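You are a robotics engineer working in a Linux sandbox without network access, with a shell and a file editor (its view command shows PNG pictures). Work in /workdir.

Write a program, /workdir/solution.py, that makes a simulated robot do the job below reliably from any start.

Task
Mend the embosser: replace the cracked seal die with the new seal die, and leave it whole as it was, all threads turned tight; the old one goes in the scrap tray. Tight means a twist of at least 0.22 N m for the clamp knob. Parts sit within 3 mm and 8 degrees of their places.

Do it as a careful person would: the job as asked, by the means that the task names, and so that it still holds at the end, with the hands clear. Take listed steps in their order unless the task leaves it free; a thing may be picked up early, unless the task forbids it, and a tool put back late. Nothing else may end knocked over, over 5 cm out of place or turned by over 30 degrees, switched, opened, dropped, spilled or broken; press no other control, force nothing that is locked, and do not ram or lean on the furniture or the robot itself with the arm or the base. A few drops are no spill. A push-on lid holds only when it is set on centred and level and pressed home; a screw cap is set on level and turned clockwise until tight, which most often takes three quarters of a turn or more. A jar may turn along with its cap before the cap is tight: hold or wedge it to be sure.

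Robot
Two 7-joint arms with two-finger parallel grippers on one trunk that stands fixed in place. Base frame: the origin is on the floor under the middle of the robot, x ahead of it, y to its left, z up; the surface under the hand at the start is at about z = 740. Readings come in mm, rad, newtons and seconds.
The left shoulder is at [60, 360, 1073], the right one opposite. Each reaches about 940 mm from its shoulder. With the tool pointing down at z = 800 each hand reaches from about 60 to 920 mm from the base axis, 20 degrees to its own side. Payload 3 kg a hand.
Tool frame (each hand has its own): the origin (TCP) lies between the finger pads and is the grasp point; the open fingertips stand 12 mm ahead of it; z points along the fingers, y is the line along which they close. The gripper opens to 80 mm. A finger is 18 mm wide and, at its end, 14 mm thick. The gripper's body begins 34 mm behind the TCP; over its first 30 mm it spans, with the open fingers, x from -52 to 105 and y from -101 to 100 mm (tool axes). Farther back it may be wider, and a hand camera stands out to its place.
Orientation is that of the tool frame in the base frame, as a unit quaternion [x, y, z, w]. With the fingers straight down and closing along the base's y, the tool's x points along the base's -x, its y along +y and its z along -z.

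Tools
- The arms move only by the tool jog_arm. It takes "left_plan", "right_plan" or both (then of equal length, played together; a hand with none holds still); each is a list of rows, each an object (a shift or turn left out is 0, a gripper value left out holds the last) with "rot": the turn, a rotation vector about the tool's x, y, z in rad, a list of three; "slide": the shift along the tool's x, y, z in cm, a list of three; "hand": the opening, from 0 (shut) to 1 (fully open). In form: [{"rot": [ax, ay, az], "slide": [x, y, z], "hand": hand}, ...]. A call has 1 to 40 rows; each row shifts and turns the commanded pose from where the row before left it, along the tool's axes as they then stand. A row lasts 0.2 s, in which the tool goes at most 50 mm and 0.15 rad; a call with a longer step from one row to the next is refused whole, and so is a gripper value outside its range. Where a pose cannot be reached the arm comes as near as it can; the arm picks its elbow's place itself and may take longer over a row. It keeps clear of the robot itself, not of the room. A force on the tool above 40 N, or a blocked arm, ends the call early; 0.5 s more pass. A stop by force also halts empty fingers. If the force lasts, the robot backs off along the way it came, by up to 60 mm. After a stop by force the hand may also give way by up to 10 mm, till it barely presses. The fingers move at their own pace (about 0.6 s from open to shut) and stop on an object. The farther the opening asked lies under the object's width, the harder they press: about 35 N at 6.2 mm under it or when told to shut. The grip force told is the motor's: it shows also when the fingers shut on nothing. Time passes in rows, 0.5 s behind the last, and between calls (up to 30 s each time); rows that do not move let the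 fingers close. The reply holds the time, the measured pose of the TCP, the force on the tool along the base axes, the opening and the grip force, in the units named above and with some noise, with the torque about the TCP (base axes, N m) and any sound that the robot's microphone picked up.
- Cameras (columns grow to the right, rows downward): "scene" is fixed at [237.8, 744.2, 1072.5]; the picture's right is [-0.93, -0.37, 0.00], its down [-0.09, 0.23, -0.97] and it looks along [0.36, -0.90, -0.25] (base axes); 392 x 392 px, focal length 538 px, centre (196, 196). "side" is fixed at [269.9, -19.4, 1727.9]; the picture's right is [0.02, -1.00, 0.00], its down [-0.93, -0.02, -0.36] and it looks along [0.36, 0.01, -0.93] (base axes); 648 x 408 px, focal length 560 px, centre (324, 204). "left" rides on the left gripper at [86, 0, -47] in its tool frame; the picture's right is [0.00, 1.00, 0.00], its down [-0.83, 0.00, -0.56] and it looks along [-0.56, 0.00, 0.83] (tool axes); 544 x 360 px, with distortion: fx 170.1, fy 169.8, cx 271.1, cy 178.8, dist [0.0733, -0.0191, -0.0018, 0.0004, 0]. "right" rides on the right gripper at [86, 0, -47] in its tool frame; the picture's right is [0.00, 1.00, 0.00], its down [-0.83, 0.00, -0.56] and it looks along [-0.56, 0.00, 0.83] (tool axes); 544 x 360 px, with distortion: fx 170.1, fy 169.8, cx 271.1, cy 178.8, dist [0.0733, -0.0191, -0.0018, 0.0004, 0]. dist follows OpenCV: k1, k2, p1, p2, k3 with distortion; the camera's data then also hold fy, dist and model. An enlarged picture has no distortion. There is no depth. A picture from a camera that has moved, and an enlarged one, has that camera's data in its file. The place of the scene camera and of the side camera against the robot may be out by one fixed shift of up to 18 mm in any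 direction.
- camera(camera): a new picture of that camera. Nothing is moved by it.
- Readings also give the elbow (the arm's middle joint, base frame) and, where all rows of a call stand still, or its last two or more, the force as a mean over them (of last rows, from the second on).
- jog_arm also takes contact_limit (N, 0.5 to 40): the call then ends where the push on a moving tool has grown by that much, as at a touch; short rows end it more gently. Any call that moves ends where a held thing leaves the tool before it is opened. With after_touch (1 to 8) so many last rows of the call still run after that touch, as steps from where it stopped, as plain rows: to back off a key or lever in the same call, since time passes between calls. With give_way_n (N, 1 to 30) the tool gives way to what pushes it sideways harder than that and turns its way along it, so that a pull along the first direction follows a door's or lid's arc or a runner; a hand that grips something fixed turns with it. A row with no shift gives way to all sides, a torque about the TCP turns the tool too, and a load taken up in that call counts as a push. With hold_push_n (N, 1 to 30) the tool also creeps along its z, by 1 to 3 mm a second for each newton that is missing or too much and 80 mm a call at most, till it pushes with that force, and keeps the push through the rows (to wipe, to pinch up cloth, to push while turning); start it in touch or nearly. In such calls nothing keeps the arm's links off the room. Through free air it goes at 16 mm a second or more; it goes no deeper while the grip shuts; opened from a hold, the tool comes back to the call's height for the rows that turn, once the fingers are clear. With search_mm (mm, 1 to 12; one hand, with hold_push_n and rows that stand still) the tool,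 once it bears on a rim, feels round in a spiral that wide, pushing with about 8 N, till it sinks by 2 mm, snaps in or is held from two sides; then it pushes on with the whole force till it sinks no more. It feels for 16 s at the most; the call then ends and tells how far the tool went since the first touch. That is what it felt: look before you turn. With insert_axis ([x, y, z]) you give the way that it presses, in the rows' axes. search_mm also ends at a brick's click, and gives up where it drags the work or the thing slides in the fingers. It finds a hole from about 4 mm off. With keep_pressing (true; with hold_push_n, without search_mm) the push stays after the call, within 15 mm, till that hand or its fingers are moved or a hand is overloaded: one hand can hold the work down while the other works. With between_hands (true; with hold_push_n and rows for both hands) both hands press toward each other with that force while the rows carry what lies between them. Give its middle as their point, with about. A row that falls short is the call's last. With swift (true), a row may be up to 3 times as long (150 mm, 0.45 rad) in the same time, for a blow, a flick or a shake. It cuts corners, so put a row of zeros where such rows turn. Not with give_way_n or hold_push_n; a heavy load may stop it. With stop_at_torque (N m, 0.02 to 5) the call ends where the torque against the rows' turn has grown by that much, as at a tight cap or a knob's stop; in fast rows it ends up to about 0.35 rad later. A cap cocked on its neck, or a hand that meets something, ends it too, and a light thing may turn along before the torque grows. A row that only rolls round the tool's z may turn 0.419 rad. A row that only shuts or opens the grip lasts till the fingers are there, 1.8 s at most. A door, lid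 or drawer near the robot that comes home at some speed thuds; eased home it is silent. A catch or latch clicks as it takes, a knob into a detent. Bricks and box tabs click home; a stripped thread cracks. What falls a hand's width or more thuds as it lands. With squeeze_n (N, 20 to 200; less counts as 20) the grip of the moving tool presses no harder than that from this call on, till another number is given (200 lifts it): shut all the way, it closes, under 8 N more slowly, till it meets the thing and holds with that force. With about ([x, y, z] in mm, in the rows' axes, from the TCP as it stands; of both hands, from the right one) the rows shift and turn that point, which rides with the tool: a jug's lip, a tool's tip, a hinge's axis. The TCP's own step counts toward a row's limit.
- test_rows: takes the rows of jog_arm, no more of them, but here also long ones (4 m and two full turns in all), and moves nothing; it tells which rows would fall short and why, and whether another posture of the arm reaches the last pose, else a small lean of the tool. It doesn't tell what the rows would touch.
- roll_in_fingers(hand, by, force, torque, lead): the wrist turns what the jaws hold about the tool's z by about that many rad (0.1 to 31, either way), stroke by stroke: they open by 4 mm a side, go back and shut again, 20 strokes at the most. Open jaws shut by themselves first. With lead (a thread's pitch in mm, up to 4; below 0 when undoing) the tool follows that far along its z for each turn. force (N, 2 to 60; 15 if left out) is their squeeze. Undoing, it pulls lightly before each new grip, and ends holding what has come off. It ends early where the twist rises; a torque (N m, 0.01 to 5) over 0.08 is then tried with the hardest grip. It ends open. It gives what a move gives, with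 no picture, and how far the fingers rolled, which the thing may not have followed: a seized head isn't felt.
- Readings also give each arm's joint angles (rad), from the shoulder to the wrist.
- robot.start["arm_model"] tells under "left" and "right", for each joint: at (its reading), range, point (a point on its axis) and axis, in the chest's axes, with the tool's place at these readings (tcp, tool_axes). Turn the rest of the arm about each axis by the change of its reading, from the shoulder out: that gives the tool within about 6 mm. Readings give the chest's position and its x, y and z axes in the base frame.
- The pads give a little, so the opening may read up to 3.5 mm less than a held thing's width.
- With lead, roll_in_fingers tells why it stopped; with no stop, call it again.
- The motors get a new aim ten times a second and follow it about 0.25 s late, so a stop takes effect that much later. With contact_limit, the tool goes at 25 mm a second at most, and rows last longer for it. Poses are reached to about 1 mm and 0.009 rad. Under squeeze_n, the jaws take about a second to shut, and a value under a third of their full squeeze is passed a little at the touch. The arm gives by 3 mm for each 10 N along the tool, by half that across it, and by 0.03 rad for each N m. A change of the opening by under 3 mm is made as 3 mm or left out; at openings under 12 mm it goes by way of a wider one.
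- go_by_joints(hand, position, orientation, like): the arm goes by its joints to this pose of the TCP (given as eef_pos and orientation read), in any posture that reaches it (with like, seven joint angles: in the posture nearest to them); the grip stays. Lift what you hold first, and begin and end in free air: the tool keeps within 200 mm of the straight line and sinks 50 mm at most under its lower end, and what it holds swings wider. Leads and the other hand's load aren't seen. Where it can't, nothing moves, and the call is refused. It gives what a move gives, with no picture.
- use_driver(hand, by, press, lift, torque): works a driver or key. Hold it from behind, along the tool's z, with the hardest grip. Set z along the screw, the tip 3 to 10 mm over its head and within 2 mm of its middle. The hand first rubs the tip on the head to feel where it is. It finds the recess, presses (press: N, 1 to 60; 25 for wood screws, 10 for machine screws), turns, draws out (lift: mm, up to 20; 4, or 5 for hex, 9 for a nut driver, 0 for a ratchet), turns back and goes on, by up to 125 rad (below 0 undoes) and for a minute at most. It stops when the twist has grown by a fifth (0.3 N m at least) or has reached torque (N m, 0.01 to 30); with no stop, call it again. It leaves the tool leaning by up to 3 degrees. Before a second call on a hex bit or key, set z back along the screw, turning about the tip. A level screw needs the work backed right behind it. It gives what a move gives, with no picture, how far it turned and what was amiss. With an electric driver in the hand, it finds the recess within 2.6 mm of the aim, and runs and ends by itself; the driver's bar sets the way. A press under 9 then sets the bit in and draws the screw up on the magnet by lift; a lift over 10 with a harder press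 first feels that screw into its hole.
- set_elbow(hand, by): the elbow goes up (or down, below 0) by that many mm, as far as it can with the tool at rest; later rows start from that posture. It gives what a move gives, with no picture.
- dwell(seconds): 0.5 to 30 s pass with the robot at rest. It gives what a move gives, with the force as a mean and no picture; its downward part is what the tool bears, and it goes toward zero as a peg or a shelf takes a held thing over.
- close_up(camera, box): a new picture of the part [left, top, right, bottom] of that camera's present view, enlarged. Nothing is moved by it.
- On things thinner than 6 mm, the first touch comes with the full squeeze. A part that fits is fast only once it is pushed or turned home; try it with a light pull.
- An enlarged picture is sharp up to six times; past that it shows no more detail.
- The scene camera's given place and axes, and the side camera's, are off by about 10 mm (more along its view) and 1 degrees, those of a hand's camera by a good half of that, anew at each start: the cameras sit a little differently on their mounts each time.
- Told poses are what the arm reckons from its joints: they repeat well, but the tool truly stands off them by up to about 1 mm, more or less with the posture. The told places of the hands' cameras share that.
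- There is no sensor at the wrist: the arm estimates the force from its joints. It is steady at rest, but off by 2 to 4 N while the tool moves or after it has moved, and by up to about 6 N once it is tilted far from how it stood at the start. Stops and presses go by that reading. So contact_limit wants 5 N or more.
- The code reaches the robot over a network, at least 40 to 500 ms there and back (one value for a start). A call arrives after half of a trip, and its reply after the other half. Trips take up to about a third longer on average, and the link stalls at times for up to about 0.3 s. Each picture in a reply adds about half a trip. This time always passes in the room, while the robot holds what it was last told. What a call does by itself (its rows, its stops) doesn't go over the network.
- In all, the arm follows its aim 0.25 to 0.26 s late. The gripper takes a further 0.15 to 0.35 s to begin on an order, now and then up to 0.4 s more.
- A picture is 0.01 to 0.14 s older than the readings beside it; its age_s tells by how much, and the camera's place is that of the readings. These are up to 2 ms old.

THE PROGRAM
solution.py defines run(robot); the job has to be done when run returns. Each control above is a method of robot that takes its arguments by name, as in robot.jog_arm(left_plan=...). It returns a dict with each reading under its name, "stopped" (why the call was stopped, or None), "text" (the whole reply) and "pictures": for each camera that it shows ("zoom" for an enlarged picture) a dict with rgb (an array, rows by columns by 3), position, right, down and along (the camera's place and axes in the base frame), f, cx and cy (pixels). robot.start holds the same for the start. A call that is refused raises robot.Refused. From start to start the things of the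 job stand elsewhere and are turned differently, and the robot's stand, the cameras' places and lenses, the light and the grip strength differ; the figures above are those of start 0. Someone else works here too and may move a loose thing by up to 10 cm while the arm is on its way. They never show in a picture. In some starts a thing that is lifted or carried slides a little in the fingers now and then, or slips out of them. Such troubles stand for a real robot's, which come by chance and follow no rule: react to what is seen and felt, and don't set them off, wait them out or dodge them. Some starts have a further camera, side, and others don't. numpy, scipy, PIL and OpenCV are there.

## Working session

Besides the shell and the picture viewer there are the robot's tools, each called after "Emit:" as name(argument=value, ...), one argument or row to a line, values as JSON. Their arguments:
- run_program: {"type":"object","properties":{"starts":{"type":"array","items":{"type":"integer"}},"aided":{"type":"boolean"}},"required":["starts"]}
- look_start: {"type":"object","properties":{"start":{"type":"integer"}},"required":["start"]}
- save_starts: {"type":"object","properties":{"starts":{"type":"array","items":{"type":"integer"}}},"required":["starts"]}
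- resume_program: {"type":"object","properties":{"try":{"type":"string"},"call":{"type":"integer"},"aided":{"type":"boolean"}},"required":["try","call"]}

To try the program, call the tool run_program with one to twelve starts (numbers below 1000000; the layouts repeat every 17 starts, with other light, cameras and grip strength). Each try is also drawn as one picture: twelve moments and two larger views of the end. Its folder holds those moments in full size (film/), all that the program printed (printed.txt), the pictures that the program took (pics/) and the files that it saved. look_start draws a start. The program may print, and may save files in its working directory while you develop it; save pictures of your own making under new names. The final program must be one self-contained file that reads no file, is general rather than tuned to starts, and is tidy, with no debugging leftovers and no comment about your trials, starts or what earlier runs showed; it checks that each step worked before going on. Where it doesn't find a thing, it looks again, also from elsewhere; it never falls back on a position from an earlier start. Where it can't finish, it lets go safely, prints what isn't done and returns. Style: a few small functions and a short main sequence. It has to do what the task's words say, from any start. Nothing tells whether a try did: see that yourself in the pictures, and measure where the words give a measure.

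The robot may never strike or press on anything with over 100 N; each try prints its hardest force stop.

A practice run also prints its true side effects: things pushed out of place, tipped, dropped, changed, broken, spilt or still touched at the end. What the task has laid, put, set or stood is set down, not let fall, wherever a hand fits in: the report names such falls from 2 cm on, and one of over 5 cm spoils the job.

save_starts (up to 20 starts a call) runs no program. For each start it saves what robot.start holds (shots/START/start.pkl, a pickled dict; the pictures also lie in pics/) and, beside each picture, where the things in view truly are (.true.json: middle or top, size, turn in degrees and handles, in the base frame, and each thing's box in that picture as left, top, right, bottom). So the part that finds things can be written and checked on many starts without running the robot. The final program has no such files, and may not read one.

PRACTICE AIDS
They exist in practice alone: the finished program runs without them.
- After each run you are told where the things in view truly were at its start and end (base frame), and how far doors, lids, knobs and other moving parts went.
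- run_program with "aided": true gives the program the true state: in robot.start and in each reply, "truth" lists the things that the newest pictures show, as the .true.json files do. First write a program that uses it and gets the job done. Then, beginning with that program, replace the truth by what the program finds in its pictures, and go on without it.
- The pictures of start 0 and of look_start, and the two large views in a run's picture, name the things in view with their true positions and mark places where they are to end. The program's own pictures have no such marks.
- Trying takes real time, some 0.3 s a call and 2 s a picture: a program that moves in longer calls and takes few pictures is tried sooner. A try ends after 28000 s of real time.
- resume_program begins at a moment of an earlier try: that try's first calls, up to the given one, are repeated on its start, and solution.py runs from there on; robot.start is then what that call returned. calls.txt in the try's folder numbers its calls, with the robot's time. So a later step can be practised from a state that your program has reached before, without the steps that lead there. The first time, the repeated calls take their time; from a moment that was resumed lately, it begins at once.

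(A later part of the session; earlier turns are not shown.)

```bash
cd /workdir && ls . dev runs | head -150 && wc -l dev/*.py solution.py && cat dev/build.sh && cat dev/y_drop.py
```

```text
.:
__pycache__
dev
pics
runs
shots
solution.py
start0

dev:
a_geom.py
b_vision.py
build.sh
c_move.py
clean.py
col.py
d_task.py
dims.py
dims2.py
e1.py
e2.py
e3.py
e4.py
e5.py
e6.py
e7.py
e8.py
ev.sh
feat.py
ld.py
lg.sh
lib0.py
mont.py
sub.py
t_exam.py
t_hand.py
t_ov.py
t_plan.py
t_plan2.py
t_spot.py
t_survey.py
t_tone.py
v1
y_drop.py
z_dev.py

runs:
002_start0
003_start0
004_start0
005_start0
006_start0
007_start0
008_start0
009_start0
010_start0
011_start0
012_start0
013_start0
014_start0
015_start0
015_start3
015_start4
016_start4
017_start0
017_start3
017_start4
018_start0
019_start0
019_start1
019_start4
020_start1
020_start10
020_start2
020_start5
020_start6
020_start7
020_start8
020_start9
021_start11
021_start12
021_start13
021_start14
021_start15
021_start16
021_start2
021_start3
021_start5
022_start17
022_start18
022_start19
022_start20
022_start21
022_start22
022_start23
022_start24
022_start25
022_start26
022_start27
022_start28
023_start15
023_start28
024_start0
024_start3
   194 dev/a_geom.py
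   188 dev/b_vision.py
   215 dev/c_move.py
  1050 dev/clean.py
    21 dev/col.py
   453 dev/d_task.py
    86 dev/dims.py
    88 dev/dims2.py
    14 dev/e1.py
    14 dev/e2.py
    26 dev/e3.py
    20 dev/e4.py
    28 dev/e5.py
    11 dev/e6.py
    23 dev/e7.py
    15 dev/e8.py
    16 dev/feat.py
    38 dev/ld.py
    52 dev/lib0.py
    14 dev/mont.py
     6 dev/sub.py
    26 dev/t_exam.py
    26 dev/t_hand.py
     8 dev/t_ov.py
    46 dev/t_plan.py
    20 dev/t_plan2.py
    30 dev/t_spot.py
    20 dev/t_survey.py
    20 dev/t_tone.py
    24 dev/y_drop.py
    80 dev/z_dev.py
  1050 solution.py
  3922 total
cd /workdir; cat dev/a_geom.py dev/b_vision.py dev/c_move.py dev/d_task.py > dev/clean.py
if [ "$1" = clean ]; then cp dev/clean.py solution.py; else cat dev/clean.py dev/z_dev.py $1 > solution.py; fi
python3 -m py_compile solution.py; date

# ---- practice only: lets each part fall once or twice, to exercise the recovery
_DROPS={'knob':1,'head':1,'old die':1,'new die':1}
_TILT=0.9
_put=put; _rng=[None]
def put(cell,name,where):
    if _rng[0] is None: _rng[0]=np.random.default_rng(int(cell.robot.start['pictures']['left']['rgb'].sum())%100000)
    r=_rng[0]
    if _DROPS.get(name,0)>0:
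        _DROPS[name]-=1
        place,_,grip,grasp,goal=route(cell,name,where,[cell.hand])
        a,b=cell.tool(),goal@grasp
        t=r.uniform(0.25,0.85); z=TABLE_Z+(r.uniform(130,170) if name=='head' else r.uniform(70,150))
        p=between(cell.hand,a,b,2); p=p[int(t*(len(p)-1))]; p=raised(p,z-p[2,3])
        cell.travel(p)
        q=raised(p,20)@frame(tilt=r.uniform(-_TILT,_TILT*0.4),roll=r.uniform(-0.3,0.3)*_TILT)
        if strain(cell.hand,q)<np.inf and gap(q,gripper(60),cell.obstacles())>10 and bottom(q,gripper(60))>TABLE_Z+30: cell.move(q)
        held,cell.held=cell.held,None; pose=cell.tool()@held.inside
        cell.grip(grip.width+14); cell.call('dwell',hand=cell.hand,seconds=1.5) if False else None
        cell.loose[name]=raised(pose,-max(0,hovering(apply(pose,RIMS[name]),cell.solids()))); cell.fallen.add(name)
        _P.log('!!!!! TEST DROP',name,np.round(pose[:3,3]),'lean %.0f'%np.degrees(lean(pose)))
        cell.move(raised(p,25))
        raise Mishap(f'test drop of the {name}')
    return _put(cell,name,where)
```

```bash
cd /workdir && cat dev/a_geom.py && cat dev/b_vision.py
```

```text
"""Mend the embosser: knob off, head off, cracked die to the tray, new die in, head on, knob tight.

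Things are found with the hand cameras by fitting their outlines. Lengths are in mm, angles in rad,
and poses are 4 x 4 matrices in the base frame.
"""
from collections import namedtuple
from contextlib import suppress
from functools import cache
from itertools import product

import cv2
import numpy as np
from numpy.linalg import inv, norm
from scipy.ndimage import map_coordinates
from scipy.spatial import ConvexHull
from scipy.spatial.transform import Rotation

TABLE_Z = 740.0
SIDE = {"left": 1, "right": -1}
DOWN = np.diag([-1.0, 1.0, -1.0, 1.0])
QUARTER = np.pi / 2
THREAD_PITCH, THREAD_LENGTH, TIGHT_TORQUE = 1.25, 7.0, 0.35
TRIES = 12


class Mishap(Exception):
    """A step did not work; it may be tried again."""


class Failure(Exception):
    """A step cannot be done."""


# ---------------------------------------------------------------- poses

def rigid(shift, turn):
    pose = np.eye(4)
    pose[:3, :3], pose[:3, 3] = turn.as_matrix(), shift
    return pose


def frame(x=0.0, y=0.0, z=0.0, yaw=0.0, tilt=0.0, roll=0.0):
    return rigid([x, y, z], Rotation.from_euler("ZYX", [yaw, tilt, roll]))


def screw(six):
    return rigid(six[:3], Rotation.from_rotvec(six[3:]))


def apply(pose, points):
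    return points @ pose[:3, :3].T + pose[:3, 3]


def raised(pose, by):
    pose = pose.copy()
    pose[2, 3] += by
    return pose


def wrap(angle):
    return (angle + np.pi) % (2 * np.pi) - np.pi


def heading(pose):
    return np.arctan2(-pose[0, 1], pose[1, 1])


def lean(pose):
    """The angle between the pose's z axis and straight up."""
    return np.arccos(np.clip(pose[2, 2], -1, 1))


def apart(a, b):
    """Distance and angle between two poses."""
    return norm(a[:3, 3] - b[:3, 3]), Rotation.from_matrix(a[:3, :3].T @ b[:3, :3]).magnitude()


def turns(count):
    return np.arange(count) * 2 * np.pi / count


# ---------------------------------------------------------------- shapes: lists of (corners of a convex solid, colour)

TABLE, RED, BRASS, BRONZE, BLACK, GREY, STEEL, FACE = range(8)


def disc(radius, x=0.0, y=0.0, corners=24):
    angles = turns(corners) + np.pi / corners
    return np.c_[x + radius * np.cos(angles), y + radius * np.sin(angles)]


def oblong(half_x, half_y, x=0.0, cut=0.0):
    return np.array([[x + i * (half_x - a), j * (half_y - cut + a)] for i, j, a in product((-1, 1), (-1, 1), (0, cut))])


def prism(outline, *heights):
    return np.vstack([np.c_[outline, np.full(len(outline), z)] for z in heights])


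def chamfered(outline, height, by):
    inner = outline - by * np.sign(outline - outline.mean(0))
    return np.r_[prism(outline, by, height - by), prism(inner, 0, height)]


def placed(shape, pose):
    return [(apply(pose, corners), colour) for corners, colour in shape]


def corners_of(shape):
    return np.vstack([corners for corners, _ in shape])


def middle(points):
    return (points.min(0) + points.max(0)) / 2


def along(polygon, sides, step):
    """Evenly spaced points on a closed polygon whose sides have these lengths, and the side of each."""
    way = np.r_[0, np.cumsum(sides)]
    steps = np.arange(step / 2, way[-1], step)
    points = [np.interp(steps, way, np.r_[axis, axis[0]]) for axis in polygon.T]
    return np.array(points).T, np.searchsorted(way, steps) - 1


def rims(shape):
    """Points along the level edges of an upright shape."""
    points = []
    for corners, _ in shape:
        for z in np.unique(corners[:, 2]):
            level = corners[corners[:, 2] == z]
            level = level[ConvexHull(level[:, :2]).vertices]
            points.append(along(level, norm(np.roll(level, -1, 0) - level, axis=1), 8)[0])
    return np.vstack(points)


def hovering(points, solids):
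    """How far the lowest of the points is above the table or the solids under it."""
    floor = np.full(len(points), TABLE_Z)
    for corners, _ in solids:
        sides = ConvexHull(corners[:, :2]).equations
        over = (points[:, :2] @ sides[:, :2].T + sides[:, 2] < 0).all(1)
        floor[over] = np.maximum(floor[over], corners[:, 2].max())
    return (points[:, 2] - floor).min()


DIE, DIE_HEIGHT, ENGRAVED_RING = np.maximum(disc(20.7, corners=48), [-15.8, -np.inf]), 15.2, 14.3
DOME = np.vstack([prism(disc(17.9 * np.cos(a), -40), 71.8 + 9.2 * np.sin(a)) for a in np.linspace(-1.4, 1.4, 11)])
# The first solid of each shape is the one that is looked for in a wide view.
SHAPES = {
    "base": [(chamfered(oblong(76.8, 41.4, -2.6, 2.4), 19.6, 2.4), RED),
             (prism(oblong(11.8, 63.7), 0, 3.7), RED),
             (prism(disc(5.3, 0, 54), 6.9), STEEL), (prism(disc(5.3, 0, -54), 6.9), STEEL),
             (prism(disc(28.7, -40), 25.3), STEEL),
             (prism(disc(22.6, 40), 20, 40), RED),
             (prism(oblong(8.05, 8.05, 40), 40, 64, 85.5), STEEL), (prism(disc(4.1, 40), 87, 103), STEEL)],
    "head": [(DOME, BLACK),
             (prism(disc(20.1, -40), 0, 9), BRASS),
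             (prism(oblong(24, 13.6), 22.2, 47.1), RED),
             (chamfered(oblong(17.6, 17.6, 40, 1.8), 49.2, 1.8), RED),
             (prism(oblong(8.05, 8.05, 40), 49.3), BLACK),
             (prism(disc(17.6, -40), 17.7, 51), RED)],
    "knob": [(np.vstack([prism(disc(radius, corners=8), z)
                         for radius, z in ((12.3, 6), (18.7, 9.3), (18.7, 22.6), (17.4, 23.8))]), BLACK),
             (prism(disc(12.3, corners=8), 0, 6), BLACK)],
    "old die": [(prism(DIE, 5.2, DIE_HEIGHT), BRONZE), (prism(DIE, 0, 5.2), BRONZE)],
    "new die": [(prism(DIE, 5.2, DIE_HEIGHT - 0.1), BRASS), (prism(DIE, 0, 5.2), BRASS), (prism(DIE, DIE_HEIGHT), FACE)],
    "tray": [(prism(oblong(50.1, 65.1, cut=6.5), 0, 26.6), GREY)],
}
RIMS = {name: rims(shape) for name, shape in SHAPES.items()}
HOME = {"old die": frame(-40, 0, 20), "new die": frame(-40, 0, 20), "head": frame(0, 0, 40),
        "knob": frame(40, 0, 90, np.pi / 8)}

# The ways in which a part can lie, as (quarter turns from upright, attitude).
UPRIGHT, UPSIDE_DOWN = (0, frame()), (2, frame(tilt=np.pi))
ON_EDGE = [(1, frame(tilt=-QUARTER)), (1.2, frame(tilt=QUARTER))]
RESTS = {"old die": [UPRIGHT, *ON_EDGE], "new die": [UPRIGHT, *ON_EDGE, UPSIDE_DOWN],
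         "knob": [UPRIGHT, *ON_EDGE, (1.4, frame(tilt=1.0)), UPSIDE_DOWN],
         "head": [UPRIGHT, (1, frame(roll=QUARTER)), (1, frame(roll=-QUARTER))]}

# The fingers close on a centre, with the TCP that far back from it. A part's first grip is the one for fitting it.
Grip = namedtuple("Grip", "width centre back yaws roll", defaults=[0])
DIE_GRIPS = [Grip(41, (0, 0, 7.6), 11.4, [yaw for yaw in turns(24) if abs(np.cos(yaw)) > 0.7]),
             Grip(41, (0, 0, 7.6), 13.5, [0, np.pi]), Grip(36.5, (2.5, 0, 7.6), 11.4, [-QUARTER, QUARTER])]
GRIPS = {"old die": DIE_GRIPS, "new die": DIE_GRIPS,
         "knob": [Grip(35, (0, 0, 16), 3, turns(8)), Grip(35, (0, 0, 16), 10.5, turns(8))],
         "head": [Grip(28, (6, 0, 35), 7, [np.pi]), Grip(28, (6, 0, 35), 9, [0]),
                  Grip(25, (4, 0, 34.6), 3, [0, np.pi], QUARTER)]}
DOME_GRIP = Grip(36, (-40, 0, 71.8), 4, [-QUARTER, QUARTER])


def standing(name, attitude, z=TABLE_Z):
    """The pose that has the thing's middle over the origin and its lowest point at this height."""
    points = apply(attitude, RIMS[name])
    return frame(*-middle(points)[:2], z - points[:, 2].min()) @ attitude


# ---------------------------------------------------------------- seeing

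# For each colour: the mix of tones that drops across its edge.
EDGE_WEIGHTS = np.array([[0, 0, 0], [1, 0, 0], [0, 1, 0], [0, 1, 0], [0, 0, -0.6], [1.2, -1.2, 0], [-1, 0, 0], [0, 0, 0.6]])
# How well a drawn colour (row) agrees with a seen one (column).
ALIKE = np.float32([[1, 0, 0, 0, 0.3, 0], [0, 1, 0, 0.5, 0, 0], [0, 0, 1, 0.3, 0, 0], [0, 0.3, 0, 1, 0.5, 0],
                    [0, 0, 0, 0, 1, 0.8], [0, 0, 0, 0, 0.7, 1], [0, 0, 0, 0, 0.5, 1], [0, 0, 1, 0.3, 0, 0]])


class View:
    """A hand camera's picture as tones (red, yellow, light), its geometry, and the screen of other solids in it."""

    def __init__(self, picture, mount, screen=()):
        rgb, f, self.screen = picture["rgb"], picture["f"], list(screen)
        self.f, self.centre, self.mount = f, np.array([picture["cx"], picture["cy"]]) - 0.5, mount
        self.told = rigid(picture["position"], Rotation.from_matrix(
            np.array([picture["right"], picture["down"], picture["along"]]).T))
        if "dist" in picture:
            lens = np.array([[f, 0, picture["cx"]], [0, picture["fy"], picture["cy"]], [0, 0, 1]])
            plain = np.array([[f, 0, picture["cx"]], [0, f, picture["cy"]], [0, 0, 1]])
            maps = cv2.initUndistortRectifyMap(lens, np.array(picture["dist"], float), None, plain,
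                                               rgb.shape[1::-1], cv2.CV_32FC1)
            rgb = cv2.remap(rgb, *maps, cv2.INTER_LINEAR, borderMode=cv2.BORDER_REPLICATE)
        r, g, b = np.moveaxis(cv2.GaussianBlur(rgb.astype(np.float32), (0, 0), 1.0) + 8, 2, 0)
        self.tones = np.log([r / g, g / b, r + g + b])
        self.size = np.array(rgb.shape[1::-1])

    def camera(self):
        return self.told @ screw(self.mount)

    def depth(self, points):
        return apply(inv(self.camera()), points)[..., 2]

    def pixels(self, points):
        seen = apply(inv(self.camera()), points)
        return seen[..., :2] / np.maximum(seen[..., 2:], 5) * self.f + self.centre

    def ground(self, pixel, z):
        """The point at height z that is seen at this pixel."""
        camera = self.camera()
        ray = camera[:3, :3] @ np.r_[(pixel - self.centre) / self.f, 1]
        return camera[:3, 3] + ray * (z - camera[2, 3]) / min(ray[2], -1e-3)

    def sample(self, pixels):
        return np.array([map_coordinates(tone, pixels.T[::-1], order=1, mode="nearest").T for tone in self.tones])

    def colours(self):
        """Each pixel's colour, judged against the green table; for wide pictures."""
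        green = self.tones[1] - self.tones[0]
        table = (green > 0.15) & (green < 0.55) & (self.tones[0] < 0.03)
        red, yellow, light = self.tones - np.median(self.tones[:, table], axis=1)[:, None, None]
        return np.select([(yellow > 0.22) & (yellow > red + 0.05), (yellow > 0.15) & (red > 0.25), red > 0.42,
                          light < np.where(red - yellow > 0.04, -0.6, -1.3), red - yellow > 0.16],
                         [BRASS, BRONZE, RED, BLACK, GREY], TABLE)


def paint(view, shape, corner=(0, 0), size=None):
    """Draw the solids from the lowest up: an image of their indices, with -1 for the background."""
    canvas = np.full((view.size if size is None else size)[::-1], -1, np.int16)
    for index in np.argsort([corners[:, 2].max() for corners, _ in shape], kind="stable"):
        hull = cv2.convexHull(np.round((view.pixels(shape[index][0]) - corner) * 16).astype(np.int32))
        cv2.fillConvexPoly(canvas, hull, int(index), shift=4)
    return canvas


def match(view, agreement, shape, window):
    """Slide the drawn shape, with a band of background round it, over the window: best agreement and pixel shift."""
    pixels = view.pixels(corners_of(shape))
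    band = int(np.clip(np.ptp(pixels, axis=0).min() / 6, 3, 10))
    corner = np.floor(pixels.min(0)).astype(int) - band - 1
    size = np.ceil(pixels.max(0)).astype(int) + band + 2 - corner
    if size.max() > 500:
        return 0.0, np.zeros(2)
    drawn = np.array([colour for _, colour in shape] + [TABLE])[paint(view, shape, corner, size)]
    body = drawn != TABLE
    rim = cv2.dilate(body.astype(np.uint8), cv2.getStructuringElement(cv2.MORPH_ELLIPSE, (2 * band + 1,) * 2)) > body
    weight = 0.6 * body / max(body.sum(), 1) + 0.4 * rim / max(rim.sum(), 1)
    shift = np.float32([[1, 0, window - corner[0]], [0, 1, window - corner[1]]])
    score = sum(cv2.matchTemplate(cv2.warpAffine(agreement[colour], shift, tuple(size + 2 * window)),
                                  np.float32(weight * (drawn == colour)), cv2.TM_CCORR) for colour in np.unique(drawn))
    _, best, _, where = cv2.minMaxLoc(score)
    return best, np.array(where) - window


def recognise(view, shape, rests, allowed, others):
    """Try the shape in each resting pose on each new blob of its first colour: (agreement, pose), the best first."""
    colours, (anchor, colour), found = view.colours(), shape[0], []
    known = np.array([solid[1] for solid in view.screen + others] + [TABLE])[paint(view, view.screen + others)]
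    agreement = ALIKE[:, colours]
    agreement[:, (known != TABLE) & (ALIKE[known, colours] > 0.6)] *= 0.4
    agreement[TABLE, known != TABLE] = 1
    _, _, stats, centres = cv2.connectedComponentsWithStats(np.uint8(agreement[colour] > 0.75))
    for (stat, pixel), rest in product([blob for blob in zip(stats[1:], centres[1:]) if blob[0][4] > 15], rests):
        centre = apply(rest, middle(anchor))
        place = view.ground(pixel, centre[2])
        pose = frame(*(place - centre)) @ rest
        full = np.prod(np.ptp(anchor[:, :2], axis=0) * view.f / view.depth(place))
        if 0.15 * full < stat[4] < 5 * full and allowed(pose):
            for window in (int(stat[2:4].max() / 3) + 3, 3):
                score, shift = match(view, agreement, placed(shape, pose), window)
                place = view.ground(view.pixels(place) + shift, place[2])
                pose = frame(*(place - centre)) @ rest
            found.append((score, pose))
    return sorted((guess for guess in found if allowed(guess[1])), key=lambda guess: -guess[0])


def outline(view, shape):
    """Points where the shape's solids meet another colour in the view, with outward normals and colours."""
    solids = shape + view.screen
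    canvas, found = paint(view, solids), []
    colours = np.array([colour for _, colour in solids] + [TABLE])
    tops = np.array([corners[:, 2].max() for corners, _ in solids] + [-np.inf])
    for index, (corners, colour) in enumerate(shape):
        hull = corners[cv2.convexHull(np.float32(view.pixels(corners)), returnPoints=False)[:, 0]]
        sides = view.pixels(np.roll(hull, -1, 0)) - view.pixels(hull)
        points, side = along(hull, norm(sides, axis=1), 5)
        normals = sides[side, ::-1] * [1, -1]
        normals /= norm(normals, axis=1, keepdims=True)
        pixels = view.pixels(points)
        inner, outer = (canvas[tuple(np.clip(np.round(pixels + d * normals), 0, view.size - 1).astype(int).T[::-1])]
                        for d in (-3, 3))
        keep = ((pixels > 6) & (pixels < view.size - 7)).all(1) & (inner == index)
        keep &= (colours[outer] != colour) & (tops[outer] <= tops[index])
        kinds = np.where((colour == FACE) & (colours[outer] != BRASS), BRASS, colour)
        found.append((points[keep], normals[keep], kinds[keep]))
    return [np.concatenate(column) for column in zip(*found)]


def edges(view, shape, reach):
    """For each outline point the strongest edge of its colour within reach: points, normals, pixels, seen."""
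    points, normals, colours = outline(view, shape)
    span = np.ceil(reach * view.f / view.depth(corners_of(shape).mean(0)).clip(40)) + 2
    across = np.arange(-span, span + 0.1, 0.5)
    lines = view.pixels(points)[:, None] + across[:, None] * normals[:, None]
    profile = np.einsum("cnk,nc->nk", view.sample(lines), EDGE_WEIGHTS[colours])
    drop = (profile[:, :-4] - profile[:, 4:]) * (1 - 0.5 * (across[2:-2] / span) ** 2)
    best = drop.argmax(1)
    return points, normals, lines[np.arange(len(points)), best + 2], drop.max(1) > 0.06


def fit(views, shape, pose, spread, reaches=(6, 5, 4, 3, 2, 1.5, 1.2), mount=None):
    """Pull the shape's outline onto the edges: the share of the outline that is then seen, and the pose.

    spread tells how freely the shape may shift and turn along the base's axes. With mount, the views'
    camera mount is corrected as well.
    """
    spread = np.r_[spread, [] if mount is None else [5, 5, 8, 0.01, 0.01, 0.01]]
    pivot = frame(*apply(pose, middle(corners_of(shape))))

    def moved(x):
        if mount is not None:
            mount[:] = (x * spread)[6:]
        return pivot @ screw((x * spread)[:6]) @ inv(pivot) @ pose

    def misses(x):
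        now = moved(x)
        return np.concatenate([((view.pixels(apply(now, points)) - pixels) * normals).sum(1)[seen]
                               * view.depth(now[:3, 3]).clip(60) / view.f
                               for view, points, normals, pixels, seen in marks])

    x = np.zeros(len(spread))
    for reach in reaches:
        now, marks = moved(x), []
        for view in views:
            points, *rest = edges(view, placed(shape, now), reach)
            marks.append((view, apply(inv(now), points), *rest))
        miss = misses(x)
        slopes = np.array([misses(x + 1e-3 * step) - miss for step in np.eye(len(x))]).T * 1e3
        step = np.zeros_like(x)
        for _ in range(6):
            weighted = slopes.T / (1 + ((miss + slopes @ step) * 4 / reach) ** 2)
            step = -np.linalg.solve(weighted @ slopes + np.eye(len(x)), weighted @ miss + x)
        x = x + step
    return np.sum(abs(misses(x)) < 0.8) / max(sum(len(mark[1]) for mark in marks), 40), moved(x)


def best_fit(views, shape, guesses, *options):
    return max((fit(views, shape, guess, *options) for guess in guesses), key=lambda found: found[0])


def engraving(views, die):
    """How clearly the seal's dark ring shows on the top of a die at this pose: over 0 if it does, 0 if out of view."""
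    rings = apply(die, np.array([prism(disc(ENGRAVED_RING + off), DIE_HEIGHT) for off in np.arange(-2, 2.1, 0.25)]))
    sights = [(view, apply(inv(die), view.camera()[:3, 3])) for view in views]
    lights = [view.sample(view.pixels(rings))[2] for view, eye in sights if eye[2] > 0.35 * norm(eye)]
    return max((np.median(np.median(light, axis=0) - light.min(0)) - 0.07 for light in lights), default=0)
```

```bash
cd /workdir && cat dev/c_move.py
```

```text
# ---------------------------------------------------------------- moving

MAP_X, MAP_Y = np.meshgrid(np.arange(200, 1100, 10.0), np.arange(-700, 700, 10.0), indexing="ij")
MAP = np.dstack([MAP_X, MAP_Y, np.full_like(MAP_X, TABLE_Z)])
Hold = namedtuple("Hold", "name grip inside")


def shoulder(hand):
    return np.array([60.0, 360.0 * SIDE[hand], 1073.0])


def twist(hand, pose):
    """How far the last wrist joint would stand from the middle of its range."""
    x, y, _ = pose[:3, 3] - shoulder(hand)
    return wrap(heading(pose) - np.arctan2(y, x) + 0.865 * SIDE[hand])


def strain(hand, pose):
    """0 for an easy pose, more for a slanted one or near the arm's limits, infinite beyond them."""
    back = shoulder(hand) - pose[:3, 3] + 207 * pose[:3, 2]
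    depth = back @ pose[:3, 2]
    stretch = np.hypot(depth, norm(back - depth * pose[:3, 2]) - 88)
    slant = np.pi - lean(pose)
    turned = abs(twist(hand, pose)) + slant
    if not 380 < stretch < 714 or turned > 2.72:
        return np.inf
    return max(0, stretch - 670) / 12 + max(0, turned - 2.2) * 3 + 6 * slant


def gripper(opening):
    """Boxes (low corner, high corner) round the fingers, body, wrist and camera, in the tool frame."""
    return np.array([[[-10, -opening / 2 - 15, -8], [10, -opening / 2, 12]],
                     [[-10, opening / 2, -8], [10, opening / 2 + 15, 12]],
                     [[-11, -opening / 2 - 27, -34], [11, -opening / 2, -8]],
                     [[-11, opening / 2, -34], [11, opening / 2 + 27, -8]],
                     [[-22, -103, -60], [22, 103, -34]],
                     [[-31, -105, -108], [31, 105, -60]],
                     [[-53, -18, -108], [108, 18, -42]],
                     [[-45, -105, -165], [45, 105, -108]],
                     [[-110, -110, -330], [110, 110, -165]]])


def bottom(pose, boxes):
    """The height of the lowest corner of the boxes that ride with this pose."""
    return pose[2, 3] + (boxes * pose[2, :3]).min(1).sum(1).min()


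def gap(pose, boxes, points):
    """The least distance from the points to the boxes that ride with this pose."""
    local = apply(inv(pose), points[norm(points[:, :2] - (pose[:2, 3] - 170 * pose[:2, 2]), axis=1) < 260])[:, None]
    outside = np.maximum(0, np.maximum(boxes[:, 0] - local, local - boxes[:, 1]))
    return np.sqrt((outside ** 2).sum(2).min(initial=1e4))


def between(hand, start, goal, step):
    """Poses along the straight way, turning the way round that the wrist allows."""
    turn = wrap(heading(goal) - heading(start))
    turn -= 2 * np.pi * np.round((turn - twist(hand, goal) + twist(hand, start)) / (2 * np.pi))
    tip = Rotation.from_matrix((inv(start) @ frame(yaw=-turn) @ goal)[:3, :3]).as_rotvec()
    shift = goal[:3, 3] - start[:3, 3]
    count = int(max(norm(shift) / step, (abs(turn) + norm(tip)) / 0.14)) + 1
    return [rigid(start[:3, 3] + t * shift, Rotation.from_rotvec([0, 0, t * turn])
                  * Rotation.from_matrix(start[:3, :3]) * Rotation.from_rotvec(t * tip))
            for t in np.linspace(0, 1, count + 1)]


class Cell:
    """The robot, with one hand at work at a time, and what it has learnt about the table."""

    def __init__(self, robot):
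        self.robot, self.readings = robot, dict(robot.start)
        self.hand, self.held = None, None
        self.mounts = {hand: np.zeros(6) for hand in SIDE}
        self.base, self.bases = None, {}
        self.fitted, self.loose, self.fallen = {"old die", "head", "knob"}, {}, set()
        self.bare = np.zeros(MAP_X.shape, bool)
        self.setbacks, self.chance = 0, np.random.default_rng(0)

    def call(self, control, **arguments):
        try:
            reply = getattr(self.robot, control)(**arguments)
        except self.robot.Refused as refusal:
            raise Mishap(f"the robot refused a call: {refusal}") from refusal
        self.readings.update(reply)
        if self.held and (self.opening() < self.held.grip.width - 7 or "left the tool" in (reply.get("stopped") or "")):
            name, pose, self.held = self.held.name, self.tool() @ self.held.inside, None
            self.lose(name, raised(pose, -max(0, hovering(apply(pose, RIMS[name]), self.solids()))))
            raise Mishap(f"the {name} slipped out of the fingers")
        return reply

    def jog(self, rows, **options):
        return self.call("jog_arm", **{self.hand + "_plan": rows}, **options)

    def tool(self):
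        return rigid(self.readings[self.hand + "_eef_pos"], Rotation.from_quat(self.readings[self.hand + "_orientation"]))

    def opening(self):
        return self.readings[self.hand + "_opening"]

    def whim(self):
        """A random cost after setbacks, so that a failed choice is not simply repeated."""
        return self.chance.random() * min(max(self.setbacks - 1, 0), 3)

    def pose(self, name):
        if name == "base":
            return self.base
        return self.base @ HOME[name] if name in self.fitted else self.loose[name]

    def lose(self, name, pose):
        """Note that the thing is somewhere near this pose and may lie any way up."""
        self.loose[name] = pose
        self.fitted.discard(name)
        self.fallen.add(name)

    def points(self, name):
        return apply(self.pose(name), RIMS[name])

    def known(self, without=None):
        names = list(self.loose) + (["base", *sorted(self.fitted)] if self.base is not None else [])
        return [name for name in names if name != without]

    def solids(self, without=None):
        """The solids of the known things but for the tray, which hides and bears little."""
        return [solid for name in self.known(without) if name != "tray" for solid in placed(SHAPES[name], self.pose(name))]

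    def assembly(self):
        return SHAPES["base"] + [solid for name in sorted(self.fitted) for solid in placed(SHAPES[name], HOME[name])]

    def obstacles(self, without=None):
        """Points on the known things, and on a steep slope that rises over all that was never seen as bare table."""
        height = np.minimum(21 * cv2.distanceTransform(np.uint8(~self.bare), cv2.DIST_L2, 3), 300)
        slope = (height > 25) & (height < 300)
        return np.vstack([MAP[slope] + height[slope, None] * [0, 0, 1], *map(self.points, self.known(without))])

    def follow(self, goal, step, **options):
        """Send the rows of the straight way to the goal; True where a force ended them."""
        path = between(self.hand, self.tool(), goal, step)
        steps = [inv(a) @ b for a, b in zip(path, path[1:])]
        rows = [{"slide": (s[:3, 3] / 10).tolist(), "rot": Rotation.from_matrix(s[:3, :3]).as_rotvec().tolist()}
                for s in steps]
        return any("force" in (self.jog(rows[first:first + 40], **options)["stopped"] or "")
                   for first in range(0, len(rows), 40))

    def move(self, goal, step=40):
        """Go straight to the goal through free air."""
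        for _ in range(2):
            if self.follow(goal, step):
                raise Mishap("the arm met something on its way")
            distance, angle = apart(self.tool(), goal)
            if distance < 6 and angle < 0.08:
                return
            self.call("set_elbow", hand=self.hand, by=300)
        raise Mishap("the arm stopped short of its goal")

    def feel(self, goal, force):
        """Go slowly toward the goal till something is touched: how far above the goal that was."""
        self.follow(goal, 3, contact_limit=force)
        return self.tool()[2, 3] - goal[2, 3]

    def rise(self, height):
        """Go straight up to this height over the table, or as near as the arm comes."""
        if self.tool()[2, 3] < TABLE_Z + height - 5:
            self.follow(raised(self.tool(), TABLE_Z + height - self.tool()[2, 3]), 20)

    def travel(self, goal):
        """Go up, across at the lowest height that clears everything, and down."""
        start, boxes, points = self.tool(), gripper(self.opening()), self.obstacles()
        stops = [goal]
        if self.held:
            load = apply(self.held.inside, RIMS[self.held.name])
            boxes = np.r_[boxes, [[load.min(0), load.max(0)]]]
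        if apart(start, goal)[1] > 0.1 or norm((start - goal)[:2, 3]) > 5:
            for z in np.arange(TABLE_Z + 70, TABLE_Z + 400, 10):
                ends = [raised(pose, max(0, z - pose[2, 3])) for pose in (start, goal)]
                if all(min(bottom(pose, boxes) - TABLE_Z, gap(pose, boxes, points)) > 14
                       for pose in between(self.hand, *ends, 10)):
                    break
            stops = [end for end, own in zip(ends, (start, goal)) if end[2, 3] > own[2, 3] + 1] + stops
        for stop in stops:
            self.move(stop, 25 if self.held else 40)

    def grip(self, opening):
        self.jog([{"hand": min(opening / 80, 1.0)}])

    def stand_back(self):
        self.rise(230)
        self.move(frame(560, 500 * SIDE[self.hand], TABLE_Z + 240) @ DOWN)

    def look(self, points=None, screen=()):
        """A wide view, whose bare table goes on the map, or an enlarged view of these points."""
        mount = self.mounts[self.hand]
        fingers = [(np.array(list(product(*box.T))), BLACK) for box in gripper(self.opening())[:4]]
        screen = placed(fingers, self.tool()) + list(screen)
        if points is None:
            view = View(self.call("camera", camera=self.hand)["pictures"][self.hand], mount, screen)
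            table = cv2.erode(np.uint8(view.colours() == TABLE), np.ones((3, 3)), borderValue=0)
            table[int(0.8 * len(table)):] = 0
            self.bare |= cv2.remap(table, np.float32(view.pixels(MAP)), None, cv2.INTER_NEAREST) > 0
            return view
        wide = self.wide_view()
        pixels = wide.pixels(points)
        half = np.clip((np.ptp(pixels, axis=0) / wide.size).max() * 0.5 + 0.04, 0.12, 0.5) * wide.size
        centre = np.clip(middle(pixels), half, wide.size - half)
        box = np.round(np.r_[centre - half, centre + half]).astype(int).tolist()
        return View(self.call("close_up", camera=self.hand, box=box)["pictures"]["zoom"], mount, screen)

    def wide_view(self):
        """The geometry of the hand's camera as it now stands, without a new picture."""
        start = self.robot.start
        view = View(start["pictures"][self.hand], self.mounts[self.hand])
        first = rigid(start[self.hand + "_eef_pos"], Rotation.from_quat(start[self.hand + "_orientation"]))
        view.told = self.tool() @ inv(first) @ view.told
        return view
```

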